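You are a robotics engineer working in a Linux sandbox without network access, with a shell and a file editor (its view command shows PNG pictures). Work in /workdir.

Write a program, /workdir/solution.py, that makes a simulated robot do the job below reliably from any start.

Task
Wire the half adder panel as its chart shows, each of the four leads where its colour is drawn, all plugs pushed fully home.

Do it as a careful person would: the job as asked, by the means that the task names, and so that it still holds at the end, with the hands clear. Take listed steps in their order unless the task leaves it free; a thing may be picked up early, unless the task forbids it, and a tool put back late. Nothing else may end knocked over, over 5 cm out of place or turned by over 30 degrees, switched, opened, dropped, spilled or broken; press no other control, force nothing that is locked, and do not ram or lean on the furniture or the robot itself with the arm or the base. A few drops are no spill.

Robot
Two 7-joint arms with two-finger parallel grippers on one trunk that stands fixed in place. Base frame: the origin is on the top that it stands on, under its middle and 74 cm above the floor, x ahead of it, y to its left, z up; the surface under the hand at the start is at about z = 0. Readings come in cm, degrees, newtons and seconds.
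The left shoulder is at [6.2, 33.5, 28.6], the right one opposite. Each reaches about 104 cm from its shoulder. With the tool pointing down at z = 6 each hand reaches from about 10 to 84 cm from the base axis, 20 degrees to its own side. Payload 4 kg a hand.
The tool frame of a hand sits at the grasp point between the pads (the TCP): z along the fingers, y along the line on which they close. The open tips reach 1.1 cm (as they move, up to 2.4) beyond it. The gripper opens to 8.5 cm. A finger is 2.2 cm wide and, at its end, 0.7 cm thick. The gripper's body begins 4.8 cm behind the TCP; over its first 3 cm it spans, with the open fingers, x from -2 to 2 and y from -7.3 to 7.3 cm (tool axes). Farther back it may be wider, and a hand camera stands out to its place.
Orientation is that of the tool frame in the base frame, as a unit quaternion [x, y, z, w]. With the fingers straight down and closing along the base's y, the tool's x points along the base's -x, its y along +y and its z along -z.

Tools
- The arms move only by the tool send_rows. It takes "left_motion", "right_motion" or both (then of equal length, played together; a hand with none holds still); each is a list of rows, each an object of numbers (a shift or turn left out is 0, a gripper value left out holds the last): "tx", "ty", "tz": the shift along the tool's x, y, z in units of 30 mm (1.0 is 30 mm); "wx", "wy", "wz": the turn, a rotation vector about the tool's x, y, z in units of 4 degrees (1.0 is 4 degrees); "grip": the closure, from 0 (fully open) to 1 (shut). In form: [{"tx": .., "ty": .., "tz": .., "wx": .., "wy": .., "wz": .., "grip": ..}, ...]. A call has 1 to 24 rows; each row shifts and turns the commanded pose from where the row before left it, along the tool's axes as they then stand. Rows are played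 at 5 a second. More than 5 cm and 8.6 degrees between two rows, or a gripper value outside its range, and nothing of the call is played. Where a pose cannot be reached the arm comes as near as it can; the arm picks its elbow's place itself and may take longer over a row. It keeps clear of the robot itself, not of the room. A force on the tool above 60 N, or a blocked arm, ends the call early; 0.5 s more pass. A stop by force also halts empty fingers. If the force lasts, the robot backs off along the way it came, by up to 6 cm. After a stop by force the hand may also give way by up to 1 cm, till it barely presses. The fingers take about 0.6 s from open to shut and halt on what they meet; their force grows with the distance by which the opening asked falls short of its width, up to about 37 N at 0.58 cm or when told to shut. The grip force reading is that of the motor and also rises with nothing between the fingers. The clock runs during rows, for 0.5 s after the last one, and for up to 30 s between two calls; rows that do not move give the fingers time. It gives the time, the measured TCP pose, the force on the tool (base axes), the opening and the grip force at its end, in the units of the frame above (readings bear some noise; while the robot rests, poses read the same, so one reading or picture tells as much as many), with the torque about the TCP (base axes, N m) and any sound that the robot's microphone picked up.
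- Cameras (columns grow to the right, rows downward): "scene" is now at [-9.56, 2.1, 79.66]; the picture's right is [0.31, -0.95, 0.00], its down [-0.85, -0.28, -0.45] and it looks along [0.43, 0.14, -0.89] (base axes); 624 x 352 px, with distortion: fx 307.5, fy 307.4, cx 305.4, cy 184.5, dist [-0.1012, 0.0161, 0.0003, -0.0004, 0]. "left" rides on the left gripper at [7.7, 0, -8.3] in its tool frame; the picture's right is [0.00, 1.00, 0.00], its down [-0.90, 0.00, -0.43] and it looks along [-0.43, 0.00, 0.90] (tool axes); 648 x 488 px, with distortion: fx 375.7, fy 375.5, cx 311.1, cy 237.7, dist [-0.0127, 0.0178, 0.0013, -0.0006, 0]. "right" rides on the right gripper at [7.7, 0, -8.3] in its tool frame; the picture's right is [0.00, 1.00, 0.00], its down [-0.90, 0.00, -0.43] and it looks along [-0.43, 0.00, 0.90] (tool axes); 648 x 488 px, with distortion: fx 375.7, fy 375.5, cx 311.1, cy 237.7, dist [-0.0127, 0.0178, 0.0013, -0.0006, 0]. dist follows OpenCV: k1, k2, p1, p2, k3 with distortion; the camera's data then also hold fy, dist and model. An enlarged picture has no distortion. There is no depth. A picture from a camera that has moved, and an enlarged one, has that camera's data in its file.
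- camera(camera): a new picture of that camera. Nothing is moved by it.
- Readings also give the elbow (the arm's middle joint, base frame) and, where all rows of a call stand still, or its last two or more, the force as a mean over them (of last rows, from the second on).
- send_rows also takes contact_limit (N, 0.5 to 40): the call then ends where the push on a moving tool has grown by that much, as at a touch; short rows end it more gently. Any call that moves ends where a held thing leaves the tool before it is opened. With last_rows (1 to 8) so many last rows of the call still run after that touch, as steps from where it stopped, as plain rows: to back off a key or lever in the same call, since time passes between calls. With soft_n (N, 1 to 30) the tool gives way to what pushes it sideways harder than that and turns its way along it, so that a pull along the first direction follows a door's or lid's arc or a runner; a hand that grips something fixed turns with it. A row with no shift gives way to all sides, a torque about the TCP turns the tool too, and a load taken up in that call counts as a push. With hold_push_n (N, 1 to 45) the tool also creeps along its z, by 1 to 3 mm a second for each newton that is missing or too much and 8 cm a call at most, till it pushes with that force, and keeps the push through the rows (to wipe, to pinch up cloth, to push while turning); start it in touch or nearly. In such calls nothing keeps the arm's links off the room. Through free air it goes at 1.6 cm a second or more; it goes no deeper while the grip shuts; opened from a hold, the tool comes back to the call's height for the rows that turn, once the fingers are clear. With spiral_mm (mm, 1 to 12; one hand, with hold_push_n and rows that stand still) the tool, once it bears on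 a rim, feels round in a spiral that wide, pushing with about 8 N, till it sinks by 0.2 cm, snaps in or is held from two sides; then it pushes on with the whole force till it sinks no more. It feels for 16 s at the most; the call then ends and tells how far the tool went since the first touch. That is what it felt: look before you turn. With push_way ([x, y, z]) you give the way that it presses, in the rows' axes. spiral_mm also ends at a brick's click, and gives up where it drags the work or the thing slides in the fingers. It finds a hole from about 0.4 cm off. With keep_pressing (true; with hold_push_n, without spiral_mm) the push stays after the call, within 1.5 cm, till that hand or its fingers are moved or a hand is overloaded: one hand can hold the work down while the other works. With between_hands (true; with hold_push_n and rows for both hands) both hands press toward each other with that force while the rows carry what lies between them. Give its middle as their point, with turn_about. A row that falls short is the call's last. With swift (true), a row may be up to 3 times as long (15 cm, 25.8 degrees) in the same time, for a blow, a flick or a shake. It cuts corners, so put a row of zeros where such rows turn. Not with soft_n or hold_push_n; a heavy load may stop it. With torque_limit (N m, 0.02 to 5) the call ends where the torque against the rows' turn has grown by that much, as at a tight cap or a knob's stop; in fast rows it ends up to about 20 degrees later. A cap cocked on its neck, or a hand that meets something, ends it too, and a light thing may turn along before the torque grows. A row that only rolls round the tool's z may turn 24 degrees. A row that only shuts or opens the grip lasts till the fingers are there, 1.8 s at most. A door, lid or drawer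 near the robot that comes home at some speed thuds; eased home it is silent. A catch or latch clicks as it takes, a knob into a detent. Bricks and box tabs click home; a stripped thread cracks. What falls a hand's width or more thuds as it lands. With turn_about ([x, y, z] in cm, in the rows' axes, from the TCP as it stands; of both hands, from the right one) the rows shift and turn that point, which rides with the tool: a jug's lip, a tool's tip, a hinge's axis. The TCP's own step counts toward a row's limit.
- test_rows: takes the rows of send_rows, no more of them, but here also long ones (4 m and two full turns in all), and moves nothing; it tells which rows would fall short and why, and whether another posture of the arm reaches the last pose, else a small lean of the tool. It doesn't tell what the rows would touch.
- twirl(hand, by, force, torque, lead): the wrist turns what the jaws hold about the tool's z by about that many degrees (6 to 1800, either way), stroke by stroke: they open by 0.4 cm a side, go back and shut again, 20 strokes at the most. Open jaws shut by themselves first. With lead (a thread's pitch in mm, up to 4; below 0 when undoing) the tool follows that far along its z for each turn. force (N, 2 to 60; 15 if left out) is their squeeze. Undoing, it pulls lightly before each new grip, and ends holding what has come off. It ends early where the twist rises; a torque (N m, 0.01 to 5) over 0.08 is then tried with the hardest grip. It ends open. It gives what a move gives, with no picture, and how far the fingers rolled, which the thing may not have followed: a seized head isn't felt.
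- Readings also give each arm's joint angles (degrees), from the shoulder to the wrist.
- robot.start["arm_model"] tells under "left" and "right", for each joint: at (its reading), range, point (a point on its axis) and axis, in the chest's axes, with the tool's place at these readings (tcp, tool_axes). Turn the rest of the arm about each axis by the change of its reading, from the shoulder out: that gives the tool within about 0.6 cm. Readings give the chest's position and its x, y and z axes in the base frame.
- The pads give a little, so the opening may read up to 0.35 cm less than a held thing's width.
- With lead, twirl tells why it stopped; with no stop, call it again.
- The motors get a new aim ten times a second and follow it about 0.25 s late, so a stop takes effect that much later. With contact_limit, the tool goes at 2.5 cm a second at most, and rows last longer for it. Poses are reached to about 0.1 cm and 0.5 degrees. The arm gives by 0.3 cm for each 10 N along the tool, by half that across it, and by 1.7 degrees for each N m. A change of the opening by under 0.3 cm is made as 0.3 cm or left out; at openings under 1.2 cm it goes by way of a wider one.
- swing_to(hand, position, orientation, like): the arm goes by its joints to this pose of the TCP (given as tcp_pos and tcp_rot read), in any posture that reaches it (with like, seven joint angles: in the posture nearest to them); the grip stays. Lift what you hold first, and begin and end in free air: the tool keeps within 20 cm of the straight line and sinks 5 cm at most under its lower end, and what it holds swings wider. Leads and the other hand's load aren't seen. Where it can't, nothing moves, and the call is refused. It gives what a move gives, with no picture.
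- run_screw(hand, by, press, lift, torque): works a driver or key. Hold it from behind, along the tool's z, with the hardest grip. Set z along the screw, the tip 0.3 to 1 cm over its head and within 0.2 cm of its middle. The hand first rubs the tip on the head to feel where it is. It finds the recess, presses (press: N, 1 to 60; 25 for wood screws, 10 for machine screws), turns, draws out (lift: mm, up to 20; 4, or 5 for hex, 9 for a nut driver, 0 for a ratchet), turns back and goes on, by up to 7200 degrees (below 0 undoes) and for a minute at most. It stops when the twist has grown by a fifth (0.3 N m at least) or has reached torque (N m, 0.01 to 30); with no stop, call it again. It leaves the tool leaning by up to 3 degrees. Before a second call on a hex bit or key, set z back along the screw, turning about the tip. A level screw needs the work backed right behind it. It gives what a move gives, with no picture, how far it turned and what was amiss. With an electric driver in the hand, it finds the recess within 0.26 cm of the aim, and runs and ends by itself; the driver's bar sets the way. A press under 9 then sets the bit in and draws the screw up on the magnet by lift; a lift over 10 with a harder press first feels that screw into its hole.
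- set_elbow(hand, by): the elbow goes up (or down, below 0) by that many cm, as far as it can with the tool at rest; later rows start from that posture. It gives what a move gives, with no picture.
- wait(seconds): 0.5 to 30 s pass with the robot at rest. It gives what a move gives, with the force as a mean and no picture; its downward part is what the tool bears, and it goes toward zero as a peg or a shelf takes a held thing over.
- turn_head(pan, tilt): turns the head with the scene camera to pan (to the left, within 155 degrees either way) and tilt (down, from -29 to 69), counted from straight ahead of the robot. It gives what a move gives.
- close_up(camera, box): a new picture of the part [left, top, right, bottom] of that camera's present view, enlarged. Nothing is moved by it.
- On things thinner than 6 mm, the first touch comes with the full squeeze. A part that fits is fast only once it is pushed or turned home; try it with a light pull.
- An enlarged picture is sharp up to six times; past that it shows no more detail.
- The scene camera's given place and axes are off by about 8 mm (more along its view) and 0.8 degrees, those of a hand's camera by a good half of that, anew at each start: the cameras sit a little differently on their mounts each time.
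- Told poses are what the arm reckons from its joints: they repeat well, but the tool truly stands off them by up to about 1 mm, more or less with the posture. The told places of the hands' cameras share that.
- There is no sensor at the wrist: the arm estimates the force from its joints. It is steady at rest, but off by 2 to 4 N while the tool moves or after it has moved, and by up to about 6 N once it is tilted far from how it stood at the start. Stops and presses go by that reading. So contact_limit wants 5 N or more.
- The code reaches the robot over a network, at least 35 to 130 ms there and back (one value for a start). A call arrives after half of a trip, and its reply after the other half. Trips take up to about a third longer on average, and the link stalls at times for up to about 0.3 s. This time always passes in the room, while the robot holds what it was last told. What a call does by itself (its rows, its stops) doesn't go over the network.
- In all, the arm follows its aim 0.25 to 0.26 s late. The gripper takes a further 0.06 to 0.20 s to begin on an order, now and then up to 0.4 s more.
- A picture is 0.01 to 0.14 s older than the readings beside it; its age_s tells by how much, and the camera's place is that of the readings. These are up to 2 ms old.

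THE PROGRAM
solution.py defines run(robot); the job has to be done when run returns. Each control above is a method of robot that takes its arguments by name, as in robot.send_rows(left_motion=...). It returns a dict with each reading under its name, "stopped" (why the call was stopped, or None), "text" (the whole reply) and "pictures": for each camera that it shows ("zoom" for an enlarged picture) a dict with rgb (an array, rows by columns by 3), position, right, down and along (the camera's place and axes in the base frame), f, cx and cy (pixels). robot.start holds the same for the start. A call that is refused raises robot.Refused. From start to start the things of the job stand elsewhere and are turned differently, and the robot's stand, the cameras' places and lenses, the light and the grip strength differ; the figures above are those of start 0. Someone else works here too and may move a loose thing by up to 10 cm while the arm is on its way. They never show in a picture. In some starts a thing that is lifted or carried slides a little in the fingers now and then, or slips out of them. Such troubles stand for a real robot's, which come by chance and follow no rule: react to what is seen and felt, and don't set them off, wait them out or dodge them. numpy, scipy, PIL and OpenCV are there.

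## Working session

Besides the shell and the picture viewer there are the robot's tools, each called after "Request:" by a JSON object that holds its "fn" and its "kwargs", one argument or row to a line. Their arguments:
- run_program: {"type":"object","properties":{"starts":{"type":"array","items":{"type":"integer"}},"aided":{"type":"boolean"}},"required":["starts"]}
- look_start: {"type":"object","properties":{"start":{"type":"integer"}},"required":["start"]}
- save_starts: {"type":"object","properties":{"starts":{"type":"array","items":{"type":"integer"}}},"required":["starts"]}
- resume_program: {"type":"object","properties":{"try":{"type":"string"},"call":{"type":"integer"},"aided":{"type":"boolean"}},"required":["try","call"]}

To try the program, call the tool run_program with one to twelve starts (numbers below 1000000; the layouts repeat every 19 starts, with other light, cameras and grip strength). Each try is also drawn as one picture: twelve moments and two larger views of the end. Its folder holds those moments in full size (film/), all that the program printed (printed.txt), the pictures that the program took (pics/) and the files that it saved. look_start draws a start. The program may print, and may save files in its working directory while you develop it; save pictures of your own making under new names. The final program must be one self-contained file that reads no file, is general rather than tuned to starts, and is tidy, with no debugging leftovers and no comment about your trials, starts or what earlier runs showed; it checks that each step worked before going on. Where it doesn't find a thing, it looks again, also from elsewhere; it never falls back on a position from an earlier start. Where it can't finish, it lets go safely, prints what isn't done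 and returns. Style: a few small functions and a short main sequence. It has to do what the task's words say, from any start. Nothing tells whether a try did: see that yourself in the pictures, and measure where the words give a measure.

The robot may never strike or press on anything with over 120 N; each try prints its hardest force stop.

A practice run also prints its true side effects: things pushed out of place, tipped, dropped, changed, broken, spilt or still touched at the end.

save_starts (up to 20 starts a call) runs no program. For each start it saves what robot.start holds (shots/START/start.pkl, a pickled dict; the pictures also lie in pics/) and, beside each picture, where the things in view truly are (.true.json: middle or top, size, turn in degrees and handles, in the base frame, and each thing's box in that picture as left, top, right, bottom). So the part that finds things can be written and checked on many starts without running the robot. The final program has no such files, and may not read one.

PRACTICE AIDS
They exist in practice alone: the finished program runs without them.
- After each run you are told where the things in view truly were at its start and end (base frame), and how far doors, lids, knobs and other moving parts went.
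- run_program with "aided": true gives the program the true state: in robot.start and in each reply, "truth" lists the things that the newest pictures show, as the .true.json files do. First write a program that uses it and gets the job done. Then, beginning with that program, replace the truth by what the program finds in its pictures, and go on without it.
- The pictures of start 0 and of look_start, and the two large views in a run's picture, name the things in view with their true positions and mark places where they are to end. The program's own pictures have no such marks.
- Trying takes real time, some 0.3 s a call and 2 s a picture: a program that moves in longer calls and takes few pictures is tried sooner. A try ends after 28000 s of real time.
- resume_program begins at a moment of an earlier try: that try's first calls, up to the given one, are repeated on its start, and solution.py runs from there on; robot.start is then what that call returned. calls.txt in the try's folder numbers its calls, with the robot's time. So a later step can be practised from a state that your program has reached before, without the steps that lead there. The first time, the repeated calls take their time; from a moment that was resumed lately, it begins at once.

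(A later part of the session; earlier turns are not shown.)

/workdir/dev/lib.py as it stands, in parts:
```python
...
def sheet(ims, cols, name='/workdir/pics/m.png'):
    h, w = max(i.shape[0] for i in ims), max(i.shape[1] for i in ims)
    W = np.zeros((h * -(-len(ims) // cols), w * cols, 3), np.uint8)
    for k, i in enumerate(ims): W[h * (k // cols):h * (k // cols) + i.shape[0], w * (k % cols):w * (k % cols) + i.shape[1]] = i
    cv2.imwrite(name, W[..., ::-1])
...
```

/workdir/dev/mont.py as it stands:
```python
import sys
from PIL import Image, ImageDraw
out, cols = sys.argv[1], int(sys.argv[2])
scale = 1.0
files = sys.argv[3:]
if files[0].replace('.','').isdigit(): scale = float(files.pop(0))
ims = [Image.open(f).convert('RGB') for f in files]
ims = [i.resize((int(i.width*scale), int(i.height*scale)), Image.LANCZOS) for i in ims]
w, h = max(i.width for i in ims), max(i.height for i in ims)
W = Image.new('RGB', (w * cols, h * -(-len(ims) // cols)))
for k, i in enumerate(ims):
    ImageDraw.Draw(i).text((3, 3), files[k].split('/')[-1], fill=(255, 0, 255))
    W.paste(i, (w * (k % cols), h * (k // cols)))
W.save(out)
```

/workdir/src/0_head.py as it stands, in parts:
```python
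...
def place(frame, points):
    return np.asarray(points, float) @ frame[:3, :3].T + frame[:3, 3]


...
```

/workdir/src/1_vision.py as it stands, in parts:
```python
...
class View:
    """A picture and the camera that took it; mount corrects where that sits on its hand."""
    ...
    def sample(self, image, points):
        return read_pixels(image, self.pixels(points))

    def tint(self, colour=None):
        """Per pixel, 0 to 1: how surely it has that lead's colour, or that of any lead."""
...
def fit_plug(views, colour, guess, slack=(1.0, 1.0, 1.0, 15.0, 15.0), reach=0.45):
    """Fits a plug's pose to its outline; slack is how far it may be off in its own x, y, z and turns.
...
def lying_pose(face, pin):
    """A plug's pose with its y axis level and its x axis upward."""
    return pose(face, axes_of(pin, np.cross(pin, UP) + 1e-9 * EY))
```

```bash
cd /workdir; cut -c1-260 runs/008_start3/printed.txt
```

```text
[    0|   3]  locate_panel -> [31.97 14.16  3.4 ]
[    5|   7]  travel left n 317 i 0 q [ -83.  -25.  -31.   68.  -51.   87. -151.] tcp [46.  30.2 70. ]
[    9|  10]  travel right n 574 i 2 q [ -1. -14.  13.  68. -10.  72. 134.] tcp [ 46.  -39.6  70. ]
[    9|  12]  white_of -> [1.01 1.   0.89]
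[    9|  12]  learn_wiring -> ['red', 'yellow', 'blue', 'green', 'red', 'blue', 'yellow', 'green']
[   18|  21]  travel left n 650 i 15 q [ -74.  -28. -133.  115.    6.   53. -110.] tcp [25.1  7.4 16.6]
[   21|  25]   swing off [-113.02  -13.1  -137.95  117.3   -14.63   51.47 -121.83] [-106.4  -14.7 -129.3  117.1  -17.9   52.6 -118.2]
[   21|  25]  travel left n 535 i 12 q [-106.  -15. -129.  117.  -18.   53. -118.] tcp [32.5 12.5 19.8]
[   25|  31]  travel left n 225 i 12 q [-130.  -49. -131.   78.  -30.   95. -164.] tcp [41.3 11.7 16.6]
[   25|  33]  fit_mount -> (array([ 0.12, -0.26, -0.32]), array([ 0.08, -0.12,  0.17]), array([32.49, 12.97,  3.37]), np.float64(-0.33))
[   25|  33]  white_of -> [1.   1.   0.91]
[   34|  41]  travel left n 283 i 0 q [ -81.  -25.  -32.   67.  -49.   86. -152.] tcp [46. 29. 70.]
[   38|  44]  travel right n 724 i 20 q [ 32.  32.  -2.  98. -32.  53. 106.] tcp [37.3  4.6 16.6]
[   41|  47]  travel right n 875 i 0 q [ 58.  35.  -3.  78.   5.  65. 117.] tcp [34.2 12.9 19.6]
[   50|  53]  travel right n 364 i 12 q [ 59.  15.  -1. 128.   0.  11.   0.] tcp [27.7  4.6 16.6]
[   50|  56]  fit_mount -> (array([-0.16,  0.08,  0.69]), array([-0.37,  0.28,  0.08]), array([32.42, 12.88,  3.38]), np.float64(0.16))
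[   50|  56]  white_of -> [1.03 1.   0.87]
[   50|  56] plug_in ======== red 4
[   55|  59]  travel right n 498 i 2 q [ 68.  -5.   1. 115.  -4.  48.  10.] tcp [19.   1.9 30.8]
[   56|  62]  find ['v007', 'v008'] red ['c=[16.12  2.61  0.95] yaw=-78.8 tilt=104.6', 'c=[16.96 -1.25  1.17] yaw=-81.1 tilt=109.1']  TRUE [16.2, 2.7, 0.6] -79.0 90; [17.0, -1.2, 0.6] -79.0 90
[   56|  64]  find ['v007', 'v008'] yellow ['c=[16.15 25.    0.53] yaw=-99.3 tilt=87.5', 'c=[15.6  20.97  0.79] yaw=-93.4 tilt=103.2']  TRUE [16.3, 25.1, 0.6] -98.0 90; [15.8, 21.2, 0.6] -98.0 90
[   56|  64]  find ['v007', 'v008'] blue []  TRUE [16.5, 34.0, 0.6] -114.0 90; [14.8, 30.4, 0.6] -114.0 90
[   56|  66]  find ['v007', 'v008'] green ['c=[53.52 11.97  4.3 ] yaw=74.8 tilt=38.9']  TRUE [24.6, -7.9, 0.6] -66.0 90; [26.2, -11.6, 0.6] -66.0 90
[   56|  69]  plan_pick -> None
XOR upper: no plug can be taken
[   68|  75] plug_in ======== red 4
[   70|  78]  travel right n 659 i 3 q [ 64.  -0.   5. 103.  -1.  76.  32.] tcp [21.9 -6.3 32.8]
[   72|  82]  find ['v009', 'v010'] red ['c=[16.18  2.57  1.24] yaw=-76.2 tilt=116.7', 'c=[16.89 -1.32  1.03] yaw=-78.6 tilt=106.3', 'c=[ 24.47 -63.07   0.1 ] yaw=26.3 tilt=57.2']  TRUE [16.2, 2.7, 0.6] -79.0 90; [17.0, -1.2, 0.6] -79.0 90
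[   72|  82]  find ['v009', 'v010'] yellow ['c=[ 35.5  -31.26   2.46] yaw=9.4 tilt=14.6', 'c=[ 34.32 -28.58   5.74] yaw=28.8 tilt=23.1']  TRUE [16.3, 25.1, 0.6] -98.0 90; [15.8, 21.2, 0.6] -98.0 90
[   72|  83]  find ['v009', 'v010'] blue ['c=[ 26.94 -35.74  -0.24] yaw=2.9 tilt=140.4']  TRUE [16.5, 34.0, 0.6] -114.0 90; [14.8, 30.4, 0.6] -114.0 90
[   72|  83]  find ['v009', 'v010'] green ['c=[24.44 -8.05  0.51] yaw=-63.5 tilt=76.9', 'c=[ 26.05 -11.78   0.32] yaw=-64.5 tilt=86.0']  TRUE [24.6, -7.9, 0.6] -66.0 90; [26.2, -11.6, 0.6] -66.0 90
[   72|  86]  plan_pick -> None
XOR upper: no plug can be taken
[   81|  92] plug_in ======== red 0
[   83|  94]  travel right n 659 i 6 q [ 61.  -0.   3. 103.  -1.  76.  47.] tcp [21.9 -6.3 32.8]
[   85|  99]  find ['v011', 'v012'] red ['c=[16.04  2.57  0.69] yaw=-78.2 tilt=90.6', 'c=[16.9  -1.33  0.99] yaw=-77.9 tilt=117.4', 'c=[17.99 -1.11  1.34] yaw=102.9 tilt=16.6']  TRUE [16.2, 2.7, 0.6] -79.0 90; [17.0, -1.2, 0.6] -79.0 90
[   85|  99]  find ['v011', 'v012'] yellow ['c=[ 34.62 -33.12   0.95] yaw=-160.4 tilt=104.0']  TRUE [16.3, 25.1, 0.6] -98.0 90; [15.8, 21.2, 0.6] -98.0 90
[   85| 100]  find ['v011', 'v012'] blue ['c=[ 24.61 -28.9    0.81] yaw=-74.5 tilt=24.1', 'c=[ 25.18 -32.49   0.43] yaw=1.1 tilt=73.0', 'c=[ 24.67 -26.39   4.58] yaw=63.7 tilt=3.5', 'c=[ 25.11 -31.67   1.36] yaw=-3.5 tilt=66.2', 'c=[ 25.82 -27.38   7.07] yaw=1
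[   85| 100]  find ['v011', 'v012'] green ['c=[24.43 -8.08  0.51] yaw=-65.5 tilt=87.8', 'c=[ 26.03 -11.76   0.52] yaw=-66.9 tilt=93.7']  TRUE [24.6, -7.9, 0.6] -66.0 90; [26.2, -11.6, 0.6] -66.0 90
[   85| 106]  plan_pick -> ('right', 'c=[17.99 -1.11  1.34] yaw=102.9 tilt=16.6')
[  101| 117]  travel right n 276 i 2 q [ 46.  29.   2. 112. -38.  55. -31.] tcp [20.6  2.9 14.4]
[  102| 120]  fit ['v013', 'v014'] [0.78 0.26] c=[18.21 -1.14  1.3 ] yaw=140.9 tilt=9.5 d [ 0.01 -0.03  0.07] [ 5.9 -9. ]  TRUE [17.0, -1.2, 0.6] -79.0 90
A upper: the red plug is not where it was seen
[  107| 123] plug_in ======== red 0
[  112| 127]  travel right n 659 i 0 q [ 51.  -0.  -7. 103.  -1.  76.  17.] tcp [21.8 -6.4 32.9]
[  113| 131]  find ['v015', 'v016'] red ['c=[16.11  2.58  1.  ] yaw=-76.4 tilt=111.0', 'c=[16.93 -1.3   1.02] yaw=-78.4 tilt=121.1']  TRUE [16.2, 2.7, 0.6] -79.0 90; [17.0, -1.2, 0.6] -79.0 90
[  113| 131]  find ['v015', 'v016'] yellow []  TRUE [16.3, 25.1, 0.6] -98.0 90; [15.8, 21.2, 0.6] -98.0 90
[  113| 132]  find ['v015', 'v016'] blue ['c=[ 29.16 -29.16   6.98] yaw=-7.5 tilt=103.5', 'c=[ 28.76 -33.33  -0.35] yaw=179.9 tilt=49.8', 'c=[ 28.76 -33.87   1.97] yaw=1.8 tilt=90.8']  TRUE [16.5, 34.0, 0.6] -114.0 90; [14.8, 30.4, 0.6] -114.0 90
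[  113| 132]  find ['v015', 'v016'] green ['c=[24.48 -7.97  0.88] yaw=-69.3 tilt=111.6', 'c=[ 26.08 -11.65   0.72] yaw=-71.8 tilt=112.9']  TRUE [24.6, -7.9, 0.6] -66.0 90; [26.2, -11.6, 0.6] -66.0 90
[  113| 135]  plan_pick -> None
A upper: no plug can be taken
[  124| 143] plug_in ======== yellow 1
[  126| 145]  travel right n 261 i 5 q [ 68.  17.   0.  90. -10.  53.  27.] tcp [21.9 17.5 30.8]
[  128| 148]  find ['v017', 'v018'] red []  TRUE [16.2, 2.7, 0.6] -79.0 90; [17.0, -1.2, 0.6] -79.0 90
[  128| 148]  find ['v017', 'v018'] yellow ['c=[16.21 24.96  0.79] yaw=-97.2 tilt=106.0', 'c=[15.65 21.02  0.7 ] yaw=-98.6 tilt=91.3']  TRUE [16.3, 25.1, 0.6] -98.0 90; [15.8, 21.2, 0.6] -98.0 90
[  128| 149]  find ['v017', 'v018'] blue ['c=[16.36 33.81  0.9 ] yaw=-108.1 tilt=120.1', 'c=[14.62 30.26  0.52] yaw=-113.3 tilt=92.5']  TRUE [16.5, 34.0, 0.6] -114.0 90; [14.8, 30.4, 0.6] -114.0 90
[  128| 150]  find ['v017', 'v018'] green ['c=[50.88 24.29  4.82] yaw=125.0 tilt=36.5', 'c=[52.37 11.75  5.76] yaw=75.0 tilt=23.2', 'c=[25.46 -8.38 -0.44] yaw=-22.0 tilt=44.8']  TRUE [24.6, -7.9, 0.6] -66.0 90; [26.2, -11.6, 0.6] -66.0 90
[  128| 153]  plan_pick -> ('right', 'c=[15.65 21.02  0.7 ] yaw=-98.6 tilt=91.3')
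[  140| 160]  travel right n 90 i 0 q [ 54.  47.  -3.  82. -36.  74. 132.] tcp [16.7 15.8 13.8]
[  141| 163]  fit ['v019', 'v020'] [0.21 0.92] c=[15.75 21.1   0.64] yaw=-97.3 tilt=83.9 d [-0.2   0.07 -0.1 ] [ 1.3 -7.4]  TRUE [15.8, 21.2, 0.6] -98.0 90
A lower: the yellow plug is not where it was seen
[  146| 165] plug_in ======== yellow 1
[  153| 170]  travel right n 261 i 7 q [69. 32. -0. 60. -6. 78. 36.] tcp [23.4 23.2 32.3]
[  154| 173]  find ['v021', 'v022'] red ['c=[15.87  2.56  0.68] yaw=-53.1 tilt=54.5', 'c=[17.07 -1.07  0.98] yaw=129.2 tilt=125.4']  TRUE [16.2, 2.7, 0.6] -79.0 90; [17.0, -1.2, 0.6] -79.0 90
[  154| 175]  find ['v021', 'v022'] yellow ['c=[16.3  25.01  1.04] yaw=-101.0 tilt=113.6', 'c=[17.63 24.86  1.2 ] yaw=70.6 tilt=24.7', 'c=[15.81 21.16  1.42] yaw=-102.4 tilt=110.8', 'c=[56.43 11.69  8.28] yaw=86.0 tilt=54.3', 'c=[55.69 12.12  9.18] yaw=-7.2 ti
[  154| 177]  find ['v021', 'v022'] blue ['c=[16.39 33.86  0.93] yaw=-113.2 tilt=120.6', 'c=[14.69 30.25  0.65] yaw=-113.7 tilt=92.8', 'c=[53.61 24.47  8.7 ] yaw=108.1 tilt=31.8']  TRUE [16.5, 34.0, 0.6] -114.0 90; [14.8, 30.4, 0.6] -114.0 90
[  154| 178]  find ['v021', 'v022'] green ['c=[50.74 24.12  4.91] yaw=109.4 tilt=27.7', 'c=[52.85 11.46  5.23] yaw=47.1 tilt=53.1']  TRUE [24.6, -7.9, 0.6] -66.0 90; [26.2, -11.6, 0.6] -66.0 90
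[  154| 183]  plan_pick -> ('right', 'c=[17.63 24.86  1.2 ] yaw=70.6 tilt=24.7')
[  172| 194]  travel right n 140 i 23 q [ 70.  56.   1.  50. -11.  93. -62.] tcp [19.2 20.7 14.8]
[  173| 196]  fit ['v023', 'v024'] [0.72 0.53] c=[16.94 24.91  0.48] yaw=80.1 tilt=53.8 d [-0.38  0.03  0.23] [ 8.  28.5]  TRUE [16.3, 25.1, 0.6] -98.0 90
[  176| 198]   TEXT right hand out of reach, approached as far as the arm can: row 4 (row 4: the arm would meet the other arm; short by 1.4 cm and 5.0 degrees)
[  176| 199]  fit ['v023', 'v024', 'v025'] [0.83 0.78 0.72] c=[17.01 24.9   0.66] yaw=81.5 tilt=85.0 d [ 0.74 -0.13 -0.21] [ 5.6 30.7]  TRUE [16.3, 25.1, 0.6] -98.0 90
A lower: the fingers did not get round the plug
[  187| 205]   TEXT right hand out of reach, approached as far as the arm can: row 2 (row 2: the arm would meet the other arm; short by 1.9 cm and 0.0 degrees)
[  188| 206]   TEXT right hand out of reach, approached as far as the arm can: row 1 (row 1: the arm would meet the other arm; short by 1.9 cm and 0.0 degrees)
[  189| 207] plug_in ======== blue 5
[  195| 213]  travel right n 261 i 1 q [75. 29. -2. 66.  1. 73. -1.] tcp [20.4 23.2 32.4]
[  196| 215]  find ['v026', 'v027'] red []  TRUE [16.2, 2.7, 0.6] -79.0 90; [17.0, -1.2, 0.6] -79.0 90
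[  196| 216]  find ['v026', 'v027'] yellow ['c=[16.25 25.    0.91] yaw=-100.3 tilt=105.3', 'c=[15.83 21.13  1.24] yaw=-104.1 tilt=118.0']  TRUE [16.3, 25.1, 0.6] -98.0 90; [15.8, 21.2, 0.6] -98.0 90
[  196| 216]  find ['v026', 'v027'] blue ['c=[16.4  33.85  1.13] yaw=-113.3 tilt=110.4', 'c=[14.77 30.23  0.87] yaw=-113.2 tilt=83.7']  TRUE [16.5, 34.0, 0.6] -114.0 90; [14.8, 30.4, 0.6] -114.0 90
[  196| 217]  find ['v026', 'v027'] green ['c=[51.1  23.93  4.49] yaw=61.9 tilt=42.5', 'c=[49.88 24.22  6.45] yaw=-121.2 tilt=139.9']  TRUE [24.6, -7.9, 0.6] -66.0 90; [26.2, -11.6, 0.6] -66.0 90
[  196| 220]  plan_pick -> ('right', 'c=[14.77 30.23  0.87] yaw=-113.2 tilt=83.7')
[  208| 229]  travel right n 106 i 1 q [ 62.  62.  -2.  48. -38.  76. 105.] tcp [18.3 34.1 13.7]
[  209| 231]  fit ['v028', 'v029'] [0.46 0.93] c=[14.8  30.26  0.7 ] yaw=-114.0 tilt=89.1 d [-0.07  0.06 -0.  ] [-0.8  5.4]  TRUE [14.8, 30.4, 0.6] -114.0 90
[  214| 236]  fit ['v028', 'v029', 'v030'] [0.44 0.93 0.92] c=[14.82 30.26  0.73] yaw=-113.8 tilt=87.8 d [-0.    0.   -0.02] [ 0.1 -1.3]  TRUE [14.8, 30.4, 0.6] -114.0 90
[  218| 240]  grip 1.24 41.1 F [3.2 0.4 0.2] tcp [16.59 29.55  2.66]
[  229| 264]  travel right n 476 i 8 q [75. 59. -0. 57. 30. 98. 40.] tcp [33.7 10.3 14.5]
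[  229| 267]  fit ['v032'] [0.69] c=[34.64  8.68 12.45] yaw=70.0 tilt=0.0 d [ 0.   -0.02  0.08] [0.  0.1]  TRUE [34.7, 8.6, 12.5] -150.0 3
[  229| 267]  sight_socket -> [34.65  8.72  3.37]
[  232| 273]  fit ['v033'] [0.69] c=[34.54  8.76  6.87] yaw=133.6 tilt=0.4 d [-0.01 -0.01 -0.05] [-0.3 -0. ]  TRUE [34.7, 8.7, 6.8] -150.0 3
[  232| 273]  sight_socket -> [34.66  8.72  3.37]
[  238| 280]  fit ['v034'] [0.72] c=[34.65  8.75  5.53] yaw=19.0 tilt=0.4 d [-0.01 -0.02 -0.02] [ 0.  -0.1]  TRUE [34.8, 8.7, 5.5] -150.0 2
[  244| 289]   TEXT heard: snap
[  249| 296]  bear 23 F [-1.8  0.2 21.3] zero 0.5 tcp [33.72 10.5   6.52]
[  255| 304]  bear 0 F [ 1.7  2.4 -0.3] zero 0.5 tcp [33.74 10.46  6.55]
[  256| 306]  fit ['v035'] [0.85] c=[34.66  8.72  4.47] yaw=-61.8 tilt=0.8 d [ 0.   -0.01 -0.01] [0.8 0. ]  TRUE [34.7, 8.8, 4.5] -150.0 1
[  262| 310] plug_in ======== blue 2
[  265| 312]  travel right n 261 i 7 q [68. 32. -2. 61. -6. 78. 36.] tcp [23.4 23.2 32.4]
[  266| 315]  find ['v036', 'v037'] red ['c=[15.9   2.87  1.27] yaw=-45.2 tilt=47.0', 'c=[16.3  -1.47  0.62] yaw=164.9 tilt=144.2']  TRUE [16.2, 2.7, 0.6] -79.0 90; [17.0, -1.2, 0.6] -79.0 90
[  266| 317]  find ['v036', 'v037'] yellow ['c=[16.28 24.84  1.28] yaw=-101.4 tilt=110.0', 'c=[15.54 20.86  0.91] yaw=-96.7 tilt=101.7', 'c=[56.89 11.39  7.78] yaw=81.7 tilt=60.6', 'c=[55.28 11.86  9.23] yaw=-123.8 tilt=122.9', 'c=[55.41 12.28  9.24] yaw=2.7 t
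[  266| 318]  find ['v036', 'v037'] blue ['c=[25.12 24.86  0.99] yaw=-114.7 tilt=69.2', 'c=[53.86 24.32  8.59] yaw=142.3 tilt=25.2']  TRUE [25.3, 25.0, 1.0] -142.0 68; [34.7, 8.8, 4.5] -150.0 1
[  266| 319]  find ['v036', 'v037'] green ['c=[49.98 24.2   6.27] yaw=-122.1 tilt=139.5', 'c=[52.87 11.43  5.25] yaw=48.9 tilt=53.6']  TRUE [24.6, -7.9, 0.6] -66.0 90; [26.2, -11.6, 0.6] -66.0 90
[  266| 321]  plan_pick -> ('right', 'c=[25.12 24.86  0.99] yaw=-114.7 tilt=69.2')
[  278| 328]  travel right n 108 i 0 q [ 59.  44.   2.  78. -29.  64. 112.] tcp [24.1 19.9 13.8]
[  279| 330]  fit ['v038', 'v039'] [0.86 0.61] c=[25.17 24.85  1.16] yaw=-115.3 tilt=66.5 d [ 0.08  0.02 -0.11] [-0.5 -2.7]  TRUE [25.3, 25.0, 1.0] -142.0 68
[  283| 333]  fit ['v038', 'v039', 'v040'] [0.85 0.85 0.57] c=[25.2  24.89  1.03] yaw=-115.3 tilt=67.9 d [-0.09  0.05  0.04] [-0.1  1.5]  TRUE [25.3, 25.0, 1.0] -142.0 68
[  287| 336]  grip 1.27 40.4 F [ 1.4 -0.2  0.4] tcp [26.14 24.39  3.56]
[  299| 358]  travel right n 494 i 13 q [ 87.  38.  -2. 107.  71.  47.  50.] tcp [28.3 16.5 14.4]
[  299| 360]  fit ['v042'] [0.51] c=[30.19 17.02 12.5 ] yaw=15.0 tilt=0.8 d [ 0.   -0.04 -0.03] [0.7 0. ]  TRUE [30.2, 17.1, 12.5] -124.0 1
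[  299| 360]  sight_socket -> [30.2  17.1   3.39]
[  303| 369]  fit ['v043'] [0.6] c=[30.18 17.09  6.88] yaw=21.9 tilt=0.9 d [ 0.   -0.06  0.02] [ 0.7 -0. ]  TRUE [30.2, 17.1, 6.9] -124.0 1
[  303| 369]  sight_socket -> [30.2  17.11  3.39]
[  308| 377]  fit ['v044'] [0.62] c=[30.26 17.12  5.53] yaw=153.5 tilt=0.2 d [0.01 0.01 0.02] [-0.1  0.2]  TRUE [30.3, 17.2, 5.6] -124.0 1
[  315| 385]   TEXT heard: snap
[  320| 391]  bear 23 F [-2.2 -6.3 20.4] zero -1.5 tcp [28.36 16.64  6.36]
[  327| 400]  bear 0 F [ 2.3  0.5 -1.3] zero -1.5 tcp [28.41 16.63  6.39]
[  328| 402]  fit ['v045'] [0.82] c=[30.2  17.12  4.48] yaw=-74.2 tilt=0.1 d [0.   0.02 0.01] [0.  0.1]  TRUE [30.3, 17.2, 4.5] -122.0 1
[  334| 406] plug_in ======== yellow 6
[  341| 411]  travel right n 261 i 5 q [67. 17. -1. 90. -9. 53. 26.] tcp [21.9 17.4 30.8]
[  342| 414]  find ['v046', 'v047'] red []  TRUE [16.2, 2.7, 0.6] -79.0 90; [17.0, -1.2, 0.6] -79.0 90
[  342| 414]  find ['v046', 'v047'] yellow ['c=[16.25 24.76  0.86] yaw=-99.5 tilt=108.1', 'c=[15.57 20.82  0.96] yaw=-95.3 tilt=110.7']  TRUE [16.3, 24.9, 0.6] -100.0 90; [15.6, 21.0, 0.6] -95.0 90
[  342| 415]  find ['v046', 'v047'] blue ['c=[30.25 17.08  4.65] yaw=-3.5 tilt=2.2', 'c=[34.69  8.63  4.34] yaw=69.5 tilt=1.7']  TRUE [30.3, 17.2, 4.5] -122.0 1; [34.7, 8.8, 4.5] -150.0 1
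[  342| 415]  find ['v046', 'v047'] green ['c=[50.71 24.26  5.1 ] yaw=124.9 tilt=36.4', 'c=[52.7  11.6   5.53] yaw=53.3 tilt=48.0', 'c=[25.29 -7.08  1.47] yaw=-139.1 tilt=144.9']  TRUE [24.6, -7.9, 0.6] -66.0 90; [26.2, -11.6, 0.6] -66.0 90
[  342| 418]  plan_pick -> None
AND upper: no plug can be taken
[  351| 423] plug_in ======== yellow 6
[  353| 425]  travel right n 261 i 8 q [ 60.  21.  -2.  84. -16.  60.  49.] tcp [24.9 17.8 30.8]
[  354| 428]  find ['v048', 'v049'] red ['c=[15.97  2.39  0.33] yaw=-107.2 tilt=142.0']  TRUE [16.2, 2.7, 0.6] -79.0 90; [17.0, -1.2, 0.6] -79.0 90
[  354| 430]  find ['v048', 'v049'] yellow ['c=[16.19 24.78  0.73] yaw=-99.9 tilt=94.6', 'c=[15.54 20.83  0.8 ] yaw=-94.8 tilt=92.4', 'c=[56.19 11.61  8.31] yaw=53.2 tilt=49.4']  TRUE [16.3, 24.9, 0.6] -100.0 90; [15.6, 21.0, 0.6] -95.0 90
[  354| 430]  find ['v048', 'v049'] blue ['c=[30.21 17.05  4.55] yaw=1.9 tilt=1.4']  TRUE [30.3, 17.2, 4.5] -122.0 1; [34.7, 8.8, 4.5] -150.0 1
[  354| 430]  find ['v048', 'v049'] green ['c=[50.01 24.11  6.24] yaw=-110.2 tilt=144.5', 'c=[52.73 11.55  5.37] yaw=51.3 tilt=45.5']  TRUE [24.6, -7.9, 0.6] -66.0 90; [26.2, -11.6, 0.6] -66.0 90
[  354| 434]  plan_pick -> ('right', 'c=[16.19 24.78  0.73] yaw=-99.9 tilt=94.6')
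[  365| 443]  travel right n 92 i 0 q [ 56.  52.  -1.  74. -40.  79. 131.] tcp [17.2 19.6 13.8]
[  366| 445]  fit ['v050', 'v051'] [0.   0.92] c=[16.31 24.85  1.19] yaw=-99.7 tilt=95.5 d [ 0.48  0.08 -0.06] [0.2 0.9]  TRUE [16.3, 24.9, 0.6] -100.0 90
AND upper: the yellow plug is not where it was seen
[  371| 450] plug_in ======== green 7
[  377| 455]  travel right n 659 i 6 q [ 58.  -0.   0. 103.  -1.  76.  48.] tcp [22.  -6.3 32.9]
[  379| 460]  find ['v052', 'v053'] red ['c=[15.94  2.61  0.29] yaw=-78.3 tilt=92.1', 'c=[16.82 -1.32  0.83] yaw=-78.7 tilt=90.3', 'c=[17.68 -1.15  1.56] yaw=102.4 tilt=37.0']  TRUE [16.2, 2.7, 0.6] -79.0 90; [17.0, -1.2, 0.6] -79.0 90
[  379| 460]  find ['v052', 'v053'] yellow ['c=[ 34.65 -33.07   0.78] yaw=37.9 tilt=8.3']  TRUE [16.3, 24.9, 0.6] -100.0 90; [15.6, 21.0, 0.6] -95.0 90
[  379| 460]  find ['v052', 'v053'] blue ['c=[ 25.03 -27.8    2.45] yaw=-173.6 tilt=117.8', 'c=[ 25.12 -32.57   0.38] yaw=-1.0 tilt=72.6']  TRUE [30.3, 17.2, 4.5] -122.0 1; [34.7, 8.8, 4.5] -150.0 1
[  379| 461]  find ['v052', 'v053'] green ['c=[24.39 -8.04  0.6 ] yaw=-66.0 tilt=91.0', 'c=[ 26.07 -11.68   0.61] yaw=-61.4 tilt=74.6']  TRUE [24.6, -7.9, 0.6] -66.0 90; [26.2, -11.6, 0.6] -66.0 90
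[  379| 464]  plan_pick -> ('right', 'c=[ 26.07 -11.68   0.61] yaw=-61.4 tilt=74.6')
[  393| 474]  travel right n 75 i 1 q [ 36.  37. -15.  99.  -2.  73. 159.] tcp [24.8 -6.6 13.8]
[  394| 477]  fit ['v054', 'v055'] [0.79 0.93] c=[ 26.12 -11.66   0.59] yaw=-65.4 tilt=89.4 d [ 0.25  0.07 -0.08] [-4.1 14.7]  TRUE [26.2, -11.6, 0.6] -66.0 90
[  398| 480]  fit ['v054', 'v055', 'v056'] [0.79 0.93 0.9 ] c=[ 26.11 -11.65   0.65] yaw=-65.8 tilt=89.0 d [ 0.05  0.02 -0.  ] [-0.3 -0.4]  TRUE [26.2, -11.6, 0.6] -66.0 90
[  402| 483]  grip 1.24 40.8 F [2.9 0.7 0.6] tcp [ 27.86 -10.98   2.67]
[  416| 507]  travel right n 370 i 11 q [91. 41. -1. 99. 48. 66. 42.] tcp [25.2  9.2 14.4]
[  416| 509]  fit ['v058'] [0.67] c=[27.05  8.65 12.48] yaw=-16.6 tilt=1.4 d [-0.   -0.08 -0.01] [ 1.2 -0. ]  TRUE [27.1, 8.7, 12.5] -105.0 2
[  416| 509]  sight_socket -> [27.03  8.7   3.37]
[  419| 515]  fit ['v059'] [0.6] c=[26.98  8.67  6.89] yaw=-179.3 tilt=0.6 d [ 0.01 -0.03 -0.01] [-0.4  0.2]  TRUE [27.0, 8.7, 7.0] -105.0 2
[  419| 515]  sight_socket -> [27.09  8.7   3.31]
[  424| 525]  fit ['v060'] [0.53] c=[27.08  8.7   5.48] yaw=174.0 tilt=0.7 d [ 0.02  0.03 -0.  ] [-0.4  0.2]  TRUE [27.1, 8.8, 5.5] -105.0 1
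[  430| 534]   TEXT heard: snap
[  434| 539]  bear 23 F [-5.1 -3.3 21. ] zero -0.6 tcp [25.17  9.29  6.31]
[  440| 547]  bear 0 F [-0.3  1.  -0.6] zero -0.6 tcp [25.21  9.27  6.35]
[  442| 549]  fit ['v061'] [0.9] c=[27.08  8.7   4.44] yaw=-118.9 tilt=0.1 d [ 0.01  0.01 -0.03] [-0.   0.1]  TRUE [27.1, 8.8, 4.5] -105.0 1
[  447| 553] plug_in ======== green 3
[  453| 559]  travel right n 659 i 4 q [ 93. -18.  36. 116.   4.  69.  32.] tcp [ 21.9 -12.   32.3]
[  455| 563]  find ['v062', 'v063'] red ['c=[16.08  2.58  0.81] yaw=-71.1 tilt=116.7', 'c=[16.81 -1.32  0.73] yaw=-76.6 tilt=102.3']  TRUE [16.2, 2.7, 0.6] -79.0 90; [17.0, -1.2, 0.6] -79.0 90
[  455| 563]  find ['v062', 'v063'] yellow ['c=[ 35.55 -31.6    2.17] yaw=12.0 tilt=12.7', 'c=[ 35.34 -31.1    3.33] yaw=31.9 tilt=57.0', 'c=[ 35.11 -30.73   4.83] yaw=28.7 tilt=74.8', 'c=[ 34.34 -29.87   6.37] yaw=15.7 tilt=60.3']  TRUE [16.3, 24.9, 0.6] -100
[  455| 563]  find ['v062', 'v063'] blue ['c=[ 26.98 -35.56  -0.68] yaw=5.3 tilt=114.2']  TRUE [30.3, 17.2, 4.5] -122.0 1; [34.7, 8.8, 4.5] -150.0 1
[  455| 564]  find ['v062', 'v063'] green ['c=[23.66 -6.23  0.76] yaw=-47.8 tilt=89.8']  TRUE [23.8, -6.2, 0.8] 140.0 81; [27.1, 8.8, 4.5] -105.0 1
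[  455| 566]  plan_pick -> ('right', 'c=[23.66 -6.23  0.76] yaw=-47.8 tilt=89.8')
[  467| 575]  travel right n 77 i 1 q [ 42.  53. -25.  79.   4.  94. 155.] tcp [21.7 -1.2 13.8]
[  468| 577]  fit ['v064', 'v065'] [0.15 0.93] c=[23.75 -6.19  0.89] yaw=-48.5 tilt=81.7 d [-0.03 -0.01 -0.11] [-0.6 -8.1]  TRUE [23.8, -6.2, 0.8] 140.0 81
B lower: the green plug is not where it was seen
[  472| 581] plug_in ======== green 3
[  481| 587]  travel right n 659 i 6 q [ 50.   0.  -7. 103.  -1.  76.  48.] tcp [22.  -6.3 32.8]
[  483| 592]  find ['v066', 'v067'] red ['c=[16.1   2.57  1.02] yaw=-76.4 tilt=112.6', 'c=[16.79 -1.35  0.64] yaw=-78.0 tilt=100.4']  TRUE [16.2, 2.7, 0.6] -79.0 90; [17.0, -1.2, 0.6] -79.0 90
[  483| 593]  find ['v066', 'v067'] yellow ['c=[ 35.04 -34.1    0.35] yaw=18.2 tilt=79.4', 'c=[ 34.68 -33.03   1.58] yaw=176.1 tilt=170.2']  TRUE [16.3, 24.9, 0.6] -100.0 90; [15.6, 21.0, 0.6] -95.0 90
[  483| 593]  find ['v066', 'v067'] blue ['c=[ 25.26 -29.42   0.58] yaw=176.4 tilt=57.8', 'c=[ 24.57 -28.79   0.95] yaw=-71.4 tilt=24.2', 'c=[ 25.09 -32.15   0.79] yaw=-2.8 tilt=69.9']  TRUE [30.3, 17.2, 4.5] -122.0 1; [34.7, 8.8, 4.5] -150.0 1
[  483| 594]  find ['v066', 'v067'] green ['c=[23.68 -6.27  0.69] yaw=-48.5 tilt=85.1']  TRUE [23.8, -6.2, 0.8] 140.0 81; [27.1, 8.8, 4.5] -105.0 1
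[  483| 597]  plan_pick -> ('right', 'c=[23.68 -6.27  0.69] yaw=-48.5 tilt=85.1')
[  497| 605]  travel right n 82 i 1 q [ 40.  50. -28.  84.   5.  88. 154.] tcp [21.7 -1.3 13.8]
[  498| 607]  fit ['v068', 'v069'] [0.42 0.93] c=[23.75 -6.21  0.79] yaw=-48.4 tilt=81.4 d [ 0.02 -0.   -0.11] [ 0.1 -3.7]  TRUE [23.8, -6.2, 0.8] 140.0 81
[  502| 612]  fit ['v068', 'v069', 'v070'] [0.42 0.93 0.93] c=[23.75 -6.2   0.84] yaw=-48.3 tilt=80.3 d [ 0.03  0.   -0.02] [ 0.1 -1.1]  TRUE [23.8, -6.2, 0.8] 140.0 81
[  506| 615]  grip 1.24 40.8 F [0.5 1.2 2. ] tcp [24.99 -5.12  3.01]
[  520| 636]  travel right n 273 i 13 q [ 82.  39. -16. 107.  74.  56.  46.] tcp [25.2 16.6 14.5]
[  520| 638]  fit ['v072'] [0.57] c=[27.03 17.07 12.56] yaw=20.5 tilt=1.2 d [ 0.   -0.06 -0.01] [1.3 0. ]  TRUE [27.1, 17.1, 12.6] 150.0 2
[  520| 638]  sight_socket -> [27.01 17.08  3.39]
[  523| 644]  fit ['v073'] [0.74] c=[26.97 16.98  6.86] yaw=-149.5 tilt=0.5 d [ 0.02 -0.03  0.01] [-0.7  0.2]  TRUE [27.1, 17.1, 6.9] 150.0 2
[  523| 644]  sight_socket -> [27.04 17.1   3.36]
[  528| 652]  fit ['v074'] [0.65] c=[27.05 17.11  5.53] yaw=143.3 tilt=0.2 d [ 0.02  0.03 -0.03] [-0.2  0.3]  TRUE [27.2, 17.2, 5.6] 150.0 1
[  535| 661]   TEXT heard: snap
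[  540| 667]  bear 23 F [-3.3 -6.4 21.8] zero -0.3 tcp [25.19 16.68  6.33]
[  546| 676]  bear 0 F [0.2 0.5 0.2] zero -0.3 tcp [25.25 16.68  6.37]
[  548| 679]  fit ['v075'] [0.86] c=[27.03 17.12  4.48] yaw=-25.0 tilt=0.1 d [ 0.01  0.02 -0.02] [0.1 0.1]  TRUE [27.1, 17.2, 4.5] 150.0 1
[  559| 686]  travel right n 574 i 4 q [ 43. -20.  30.  69.  18.  73.  55.] tcp [ 46.  -39.5  69.9]
```

View /workdir/runs/008_start3/film.png

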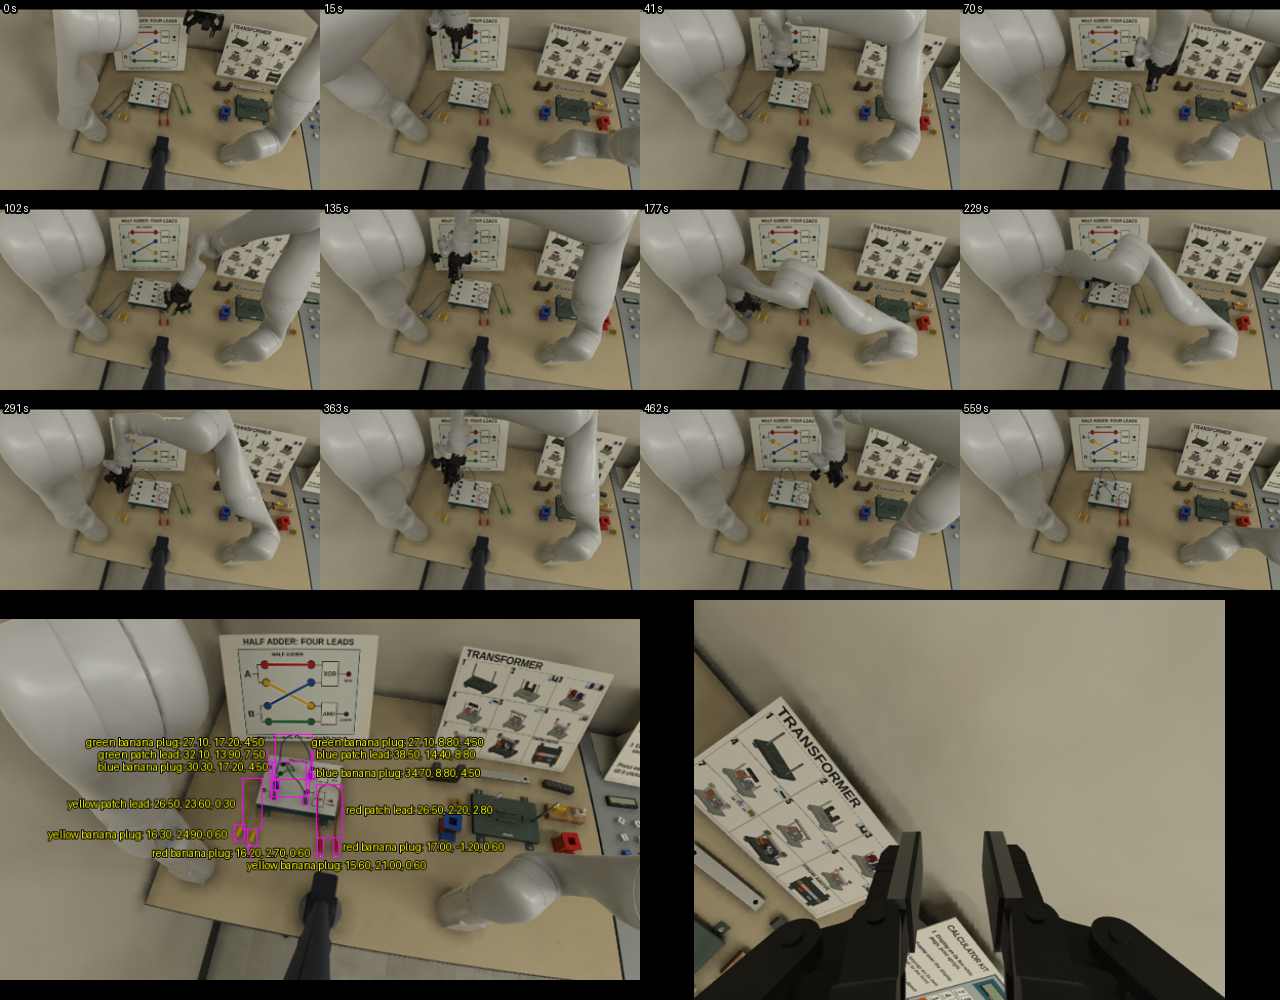

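```bash
cd /workdir/runs/008_start3; python ../../dev/mont.py ../../pics/m.png 3 v009.png v017.png v036.png v019.png v020.png v050.png v030.png v032.png v035.png
```

```text
(no output)
```

View /workdir/pics/m.png

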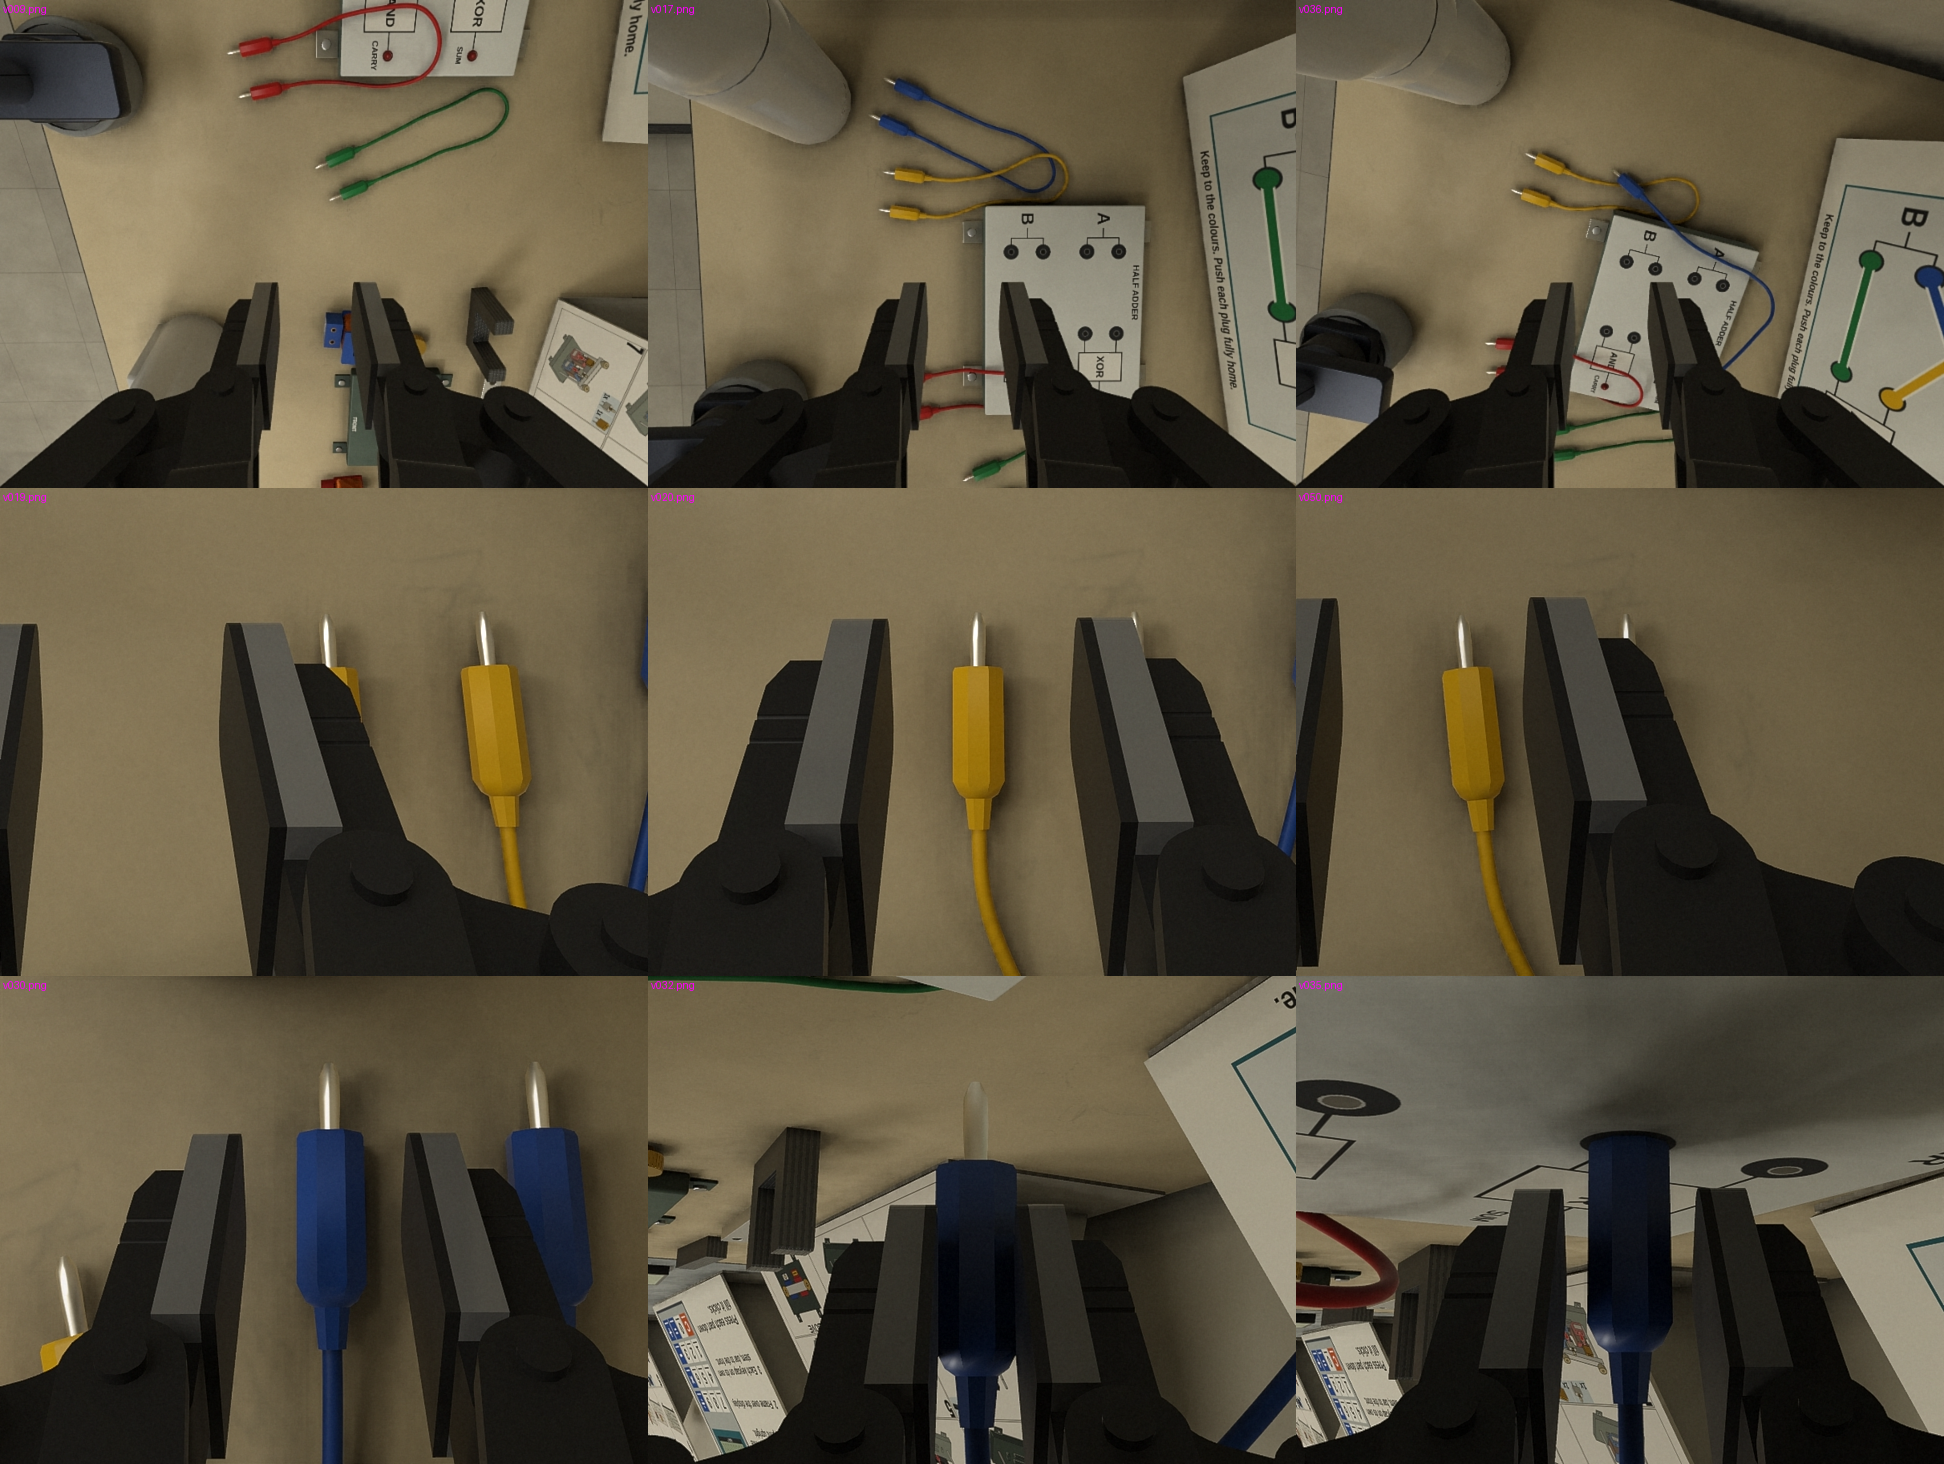

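```bash
cd /workdir; cat >> dev/lib.py <<'E'
def load(run, n):
    d = glob.glob(f'/workdir/runs/{run}*')[0] + '/v%03d' % n
    m = pickle.load(open(d + '.pkl', 'rb')); pic = dict(m['pic'], rgb=cv2.imread(d + '.png')[..., ::-1].copy())
    v = View(pic, m['white'], m['hand'], m['mount']); v.meta = m; v.name = 'v%03d' % n
    return v
def truths(v, colour): return [t for t in (v.meta['truth'] or []) if t['name'] == colour + ' banana plug']
def truth_pose(t):
    a=np.radians(t['yaw']-90); ph=np.radians(t['tilt']); pin=np.array([np.cos(a)*np.sin(ph),np.sin(a)*np.sin(ph),-np.cos(ph)])
    return lying_pose(np.array(t['centre'])+1.1*pin,pin)
E
cat > dev/u4.py <<'E'
exec(open('/workdir/dev/lib.py').read())
ims=[]
for n,c,k in ((20,'yellow',1),(30,'blue',1),(56,'green',1),(55,'green',1)):
    v=load('008',n); ts=truths(v,c); p=min((truth_pose(t) for t in ts),key=lambda p:np.linalg.norm(p[:2,3]-v.hand[:2,3]))
    p,s=fit_plug([v],c,p,(0.001,0.3,0.3,3,0.01))
    Z,Y=np.meshgrid(np.arange(1.8,-4.6,-0.01),np.arange(-1,1,0.01),indexing='ij')
    P=place(p,np.stack([0*Z,Y,Z],-1))
    im=np.stack([v.sample(v.rgb[...,i],P) for i in range(3)],-1); im=(255*np.clip(im/200,0,1)**0.7).astype(np.uint8)
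    T=v.sample(v.tint(c),P); w=T.sum(1)*0.005
    print(c,s,' '.join(f'{z:.1f}:{w[int((1.8-z)*100)]:.2f}' for z in np.r_[0.2:-0.3:-0.1,-1,-2,-2.3:-4.2:-0.1]))
    for z in range(1,-5,-1): im[int((1.8-z)*100),:20]=255
    ims.append(im)
sheet(ims,4)
E
python dev/u4.py
```

```text
yellow [np.float64(0.9027777777777778)] 0.2:0.00 0.1:0.02 0.0:0.59 -0.1:0.63 -0.2:0.64 -1.0:0.66 -2.0:0.66 -2.3:0.66 -2.4:0.66 -2.5:0.66 -2.6:0.66 -2.7:0.65 -2.8:0.61 -2.9:0.55 -3.0:0.48 -3.1:0.37 -3.2:0.34 -3.3:0.33 -3.4:0.31 -3.5:0.30 -3.6:0.28 -3.7:0.27 -3.8:0.24 -3.9:0.19 -4.0:0.19 -4.1:0.19 -4.2:0.19
blue [np.float64(0.9027777777777778)] 0.2:0.00 0.1:0.18 0.0:0.59 -0.1:0.62 -0.2:0.62 -1.0:0.63 -2.0:0.63 -2.3:0.63 -2.4:0.62 -2.5:0.63 -2.6:0.62 -2.7:0.62 -2.8:0.57 -2.9:0.51 -3.0:0.44 -3.1:0.30 -3.2:0.30 -3.3:0.29 -3.4:0.28 -3.5:0.27 -3.6:0.26 -3.7:0.25 -3.8:0.20 -3.9:0.16 -4.0:0.16 -4.1:0.16 -4.2:0.16
green [np.float64(0.9027777777777778)] 0.2:0.00 0.1:0.28 0.0:0.51 -0.1:0.51 -0.2:0.49 -1.0:0.64 -2.0:0.63 -2.3:0.63 -2.4:0.63 -2.5:0.63 -2.6:0.62 -2.7:0.62 -2.8:0.57 -2.9:0.51 -3.0:0.43 -3.1:0.32 -3.2:0.32 -3.3:0.31 -3.4:0.29 -3.5:0.27 -3.6:0.27 -3.7:0.25 -3.8:0.24 -3.9:0.17 -4.0:0.16 -4.1:0.16 -4.2:0.16
green [np.float64(0.9305555555555556)] 0.2:0.00 0.1:0.00 0.0:0.26 -0.1:0.53 -0.2:0.58 -1.0:0.63 -2.0:0.63 -2.3:0.62 -2.4:0.63 -2.5:0.62 -2.6:0.62 -2.7:0.62 -2.8:0.58 -2.9:0.51 -3.0:0.43 -3.1:0.31 -3.2:0.31 -3.3:0.30 -3.4:0.29 -3.5:0.27 -3.6:0.26 -3.7:0.25 -3.8:0.22 -3.9:0.17 -4.0:0.17 -4.1:0.17 -4.2:0.17
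```

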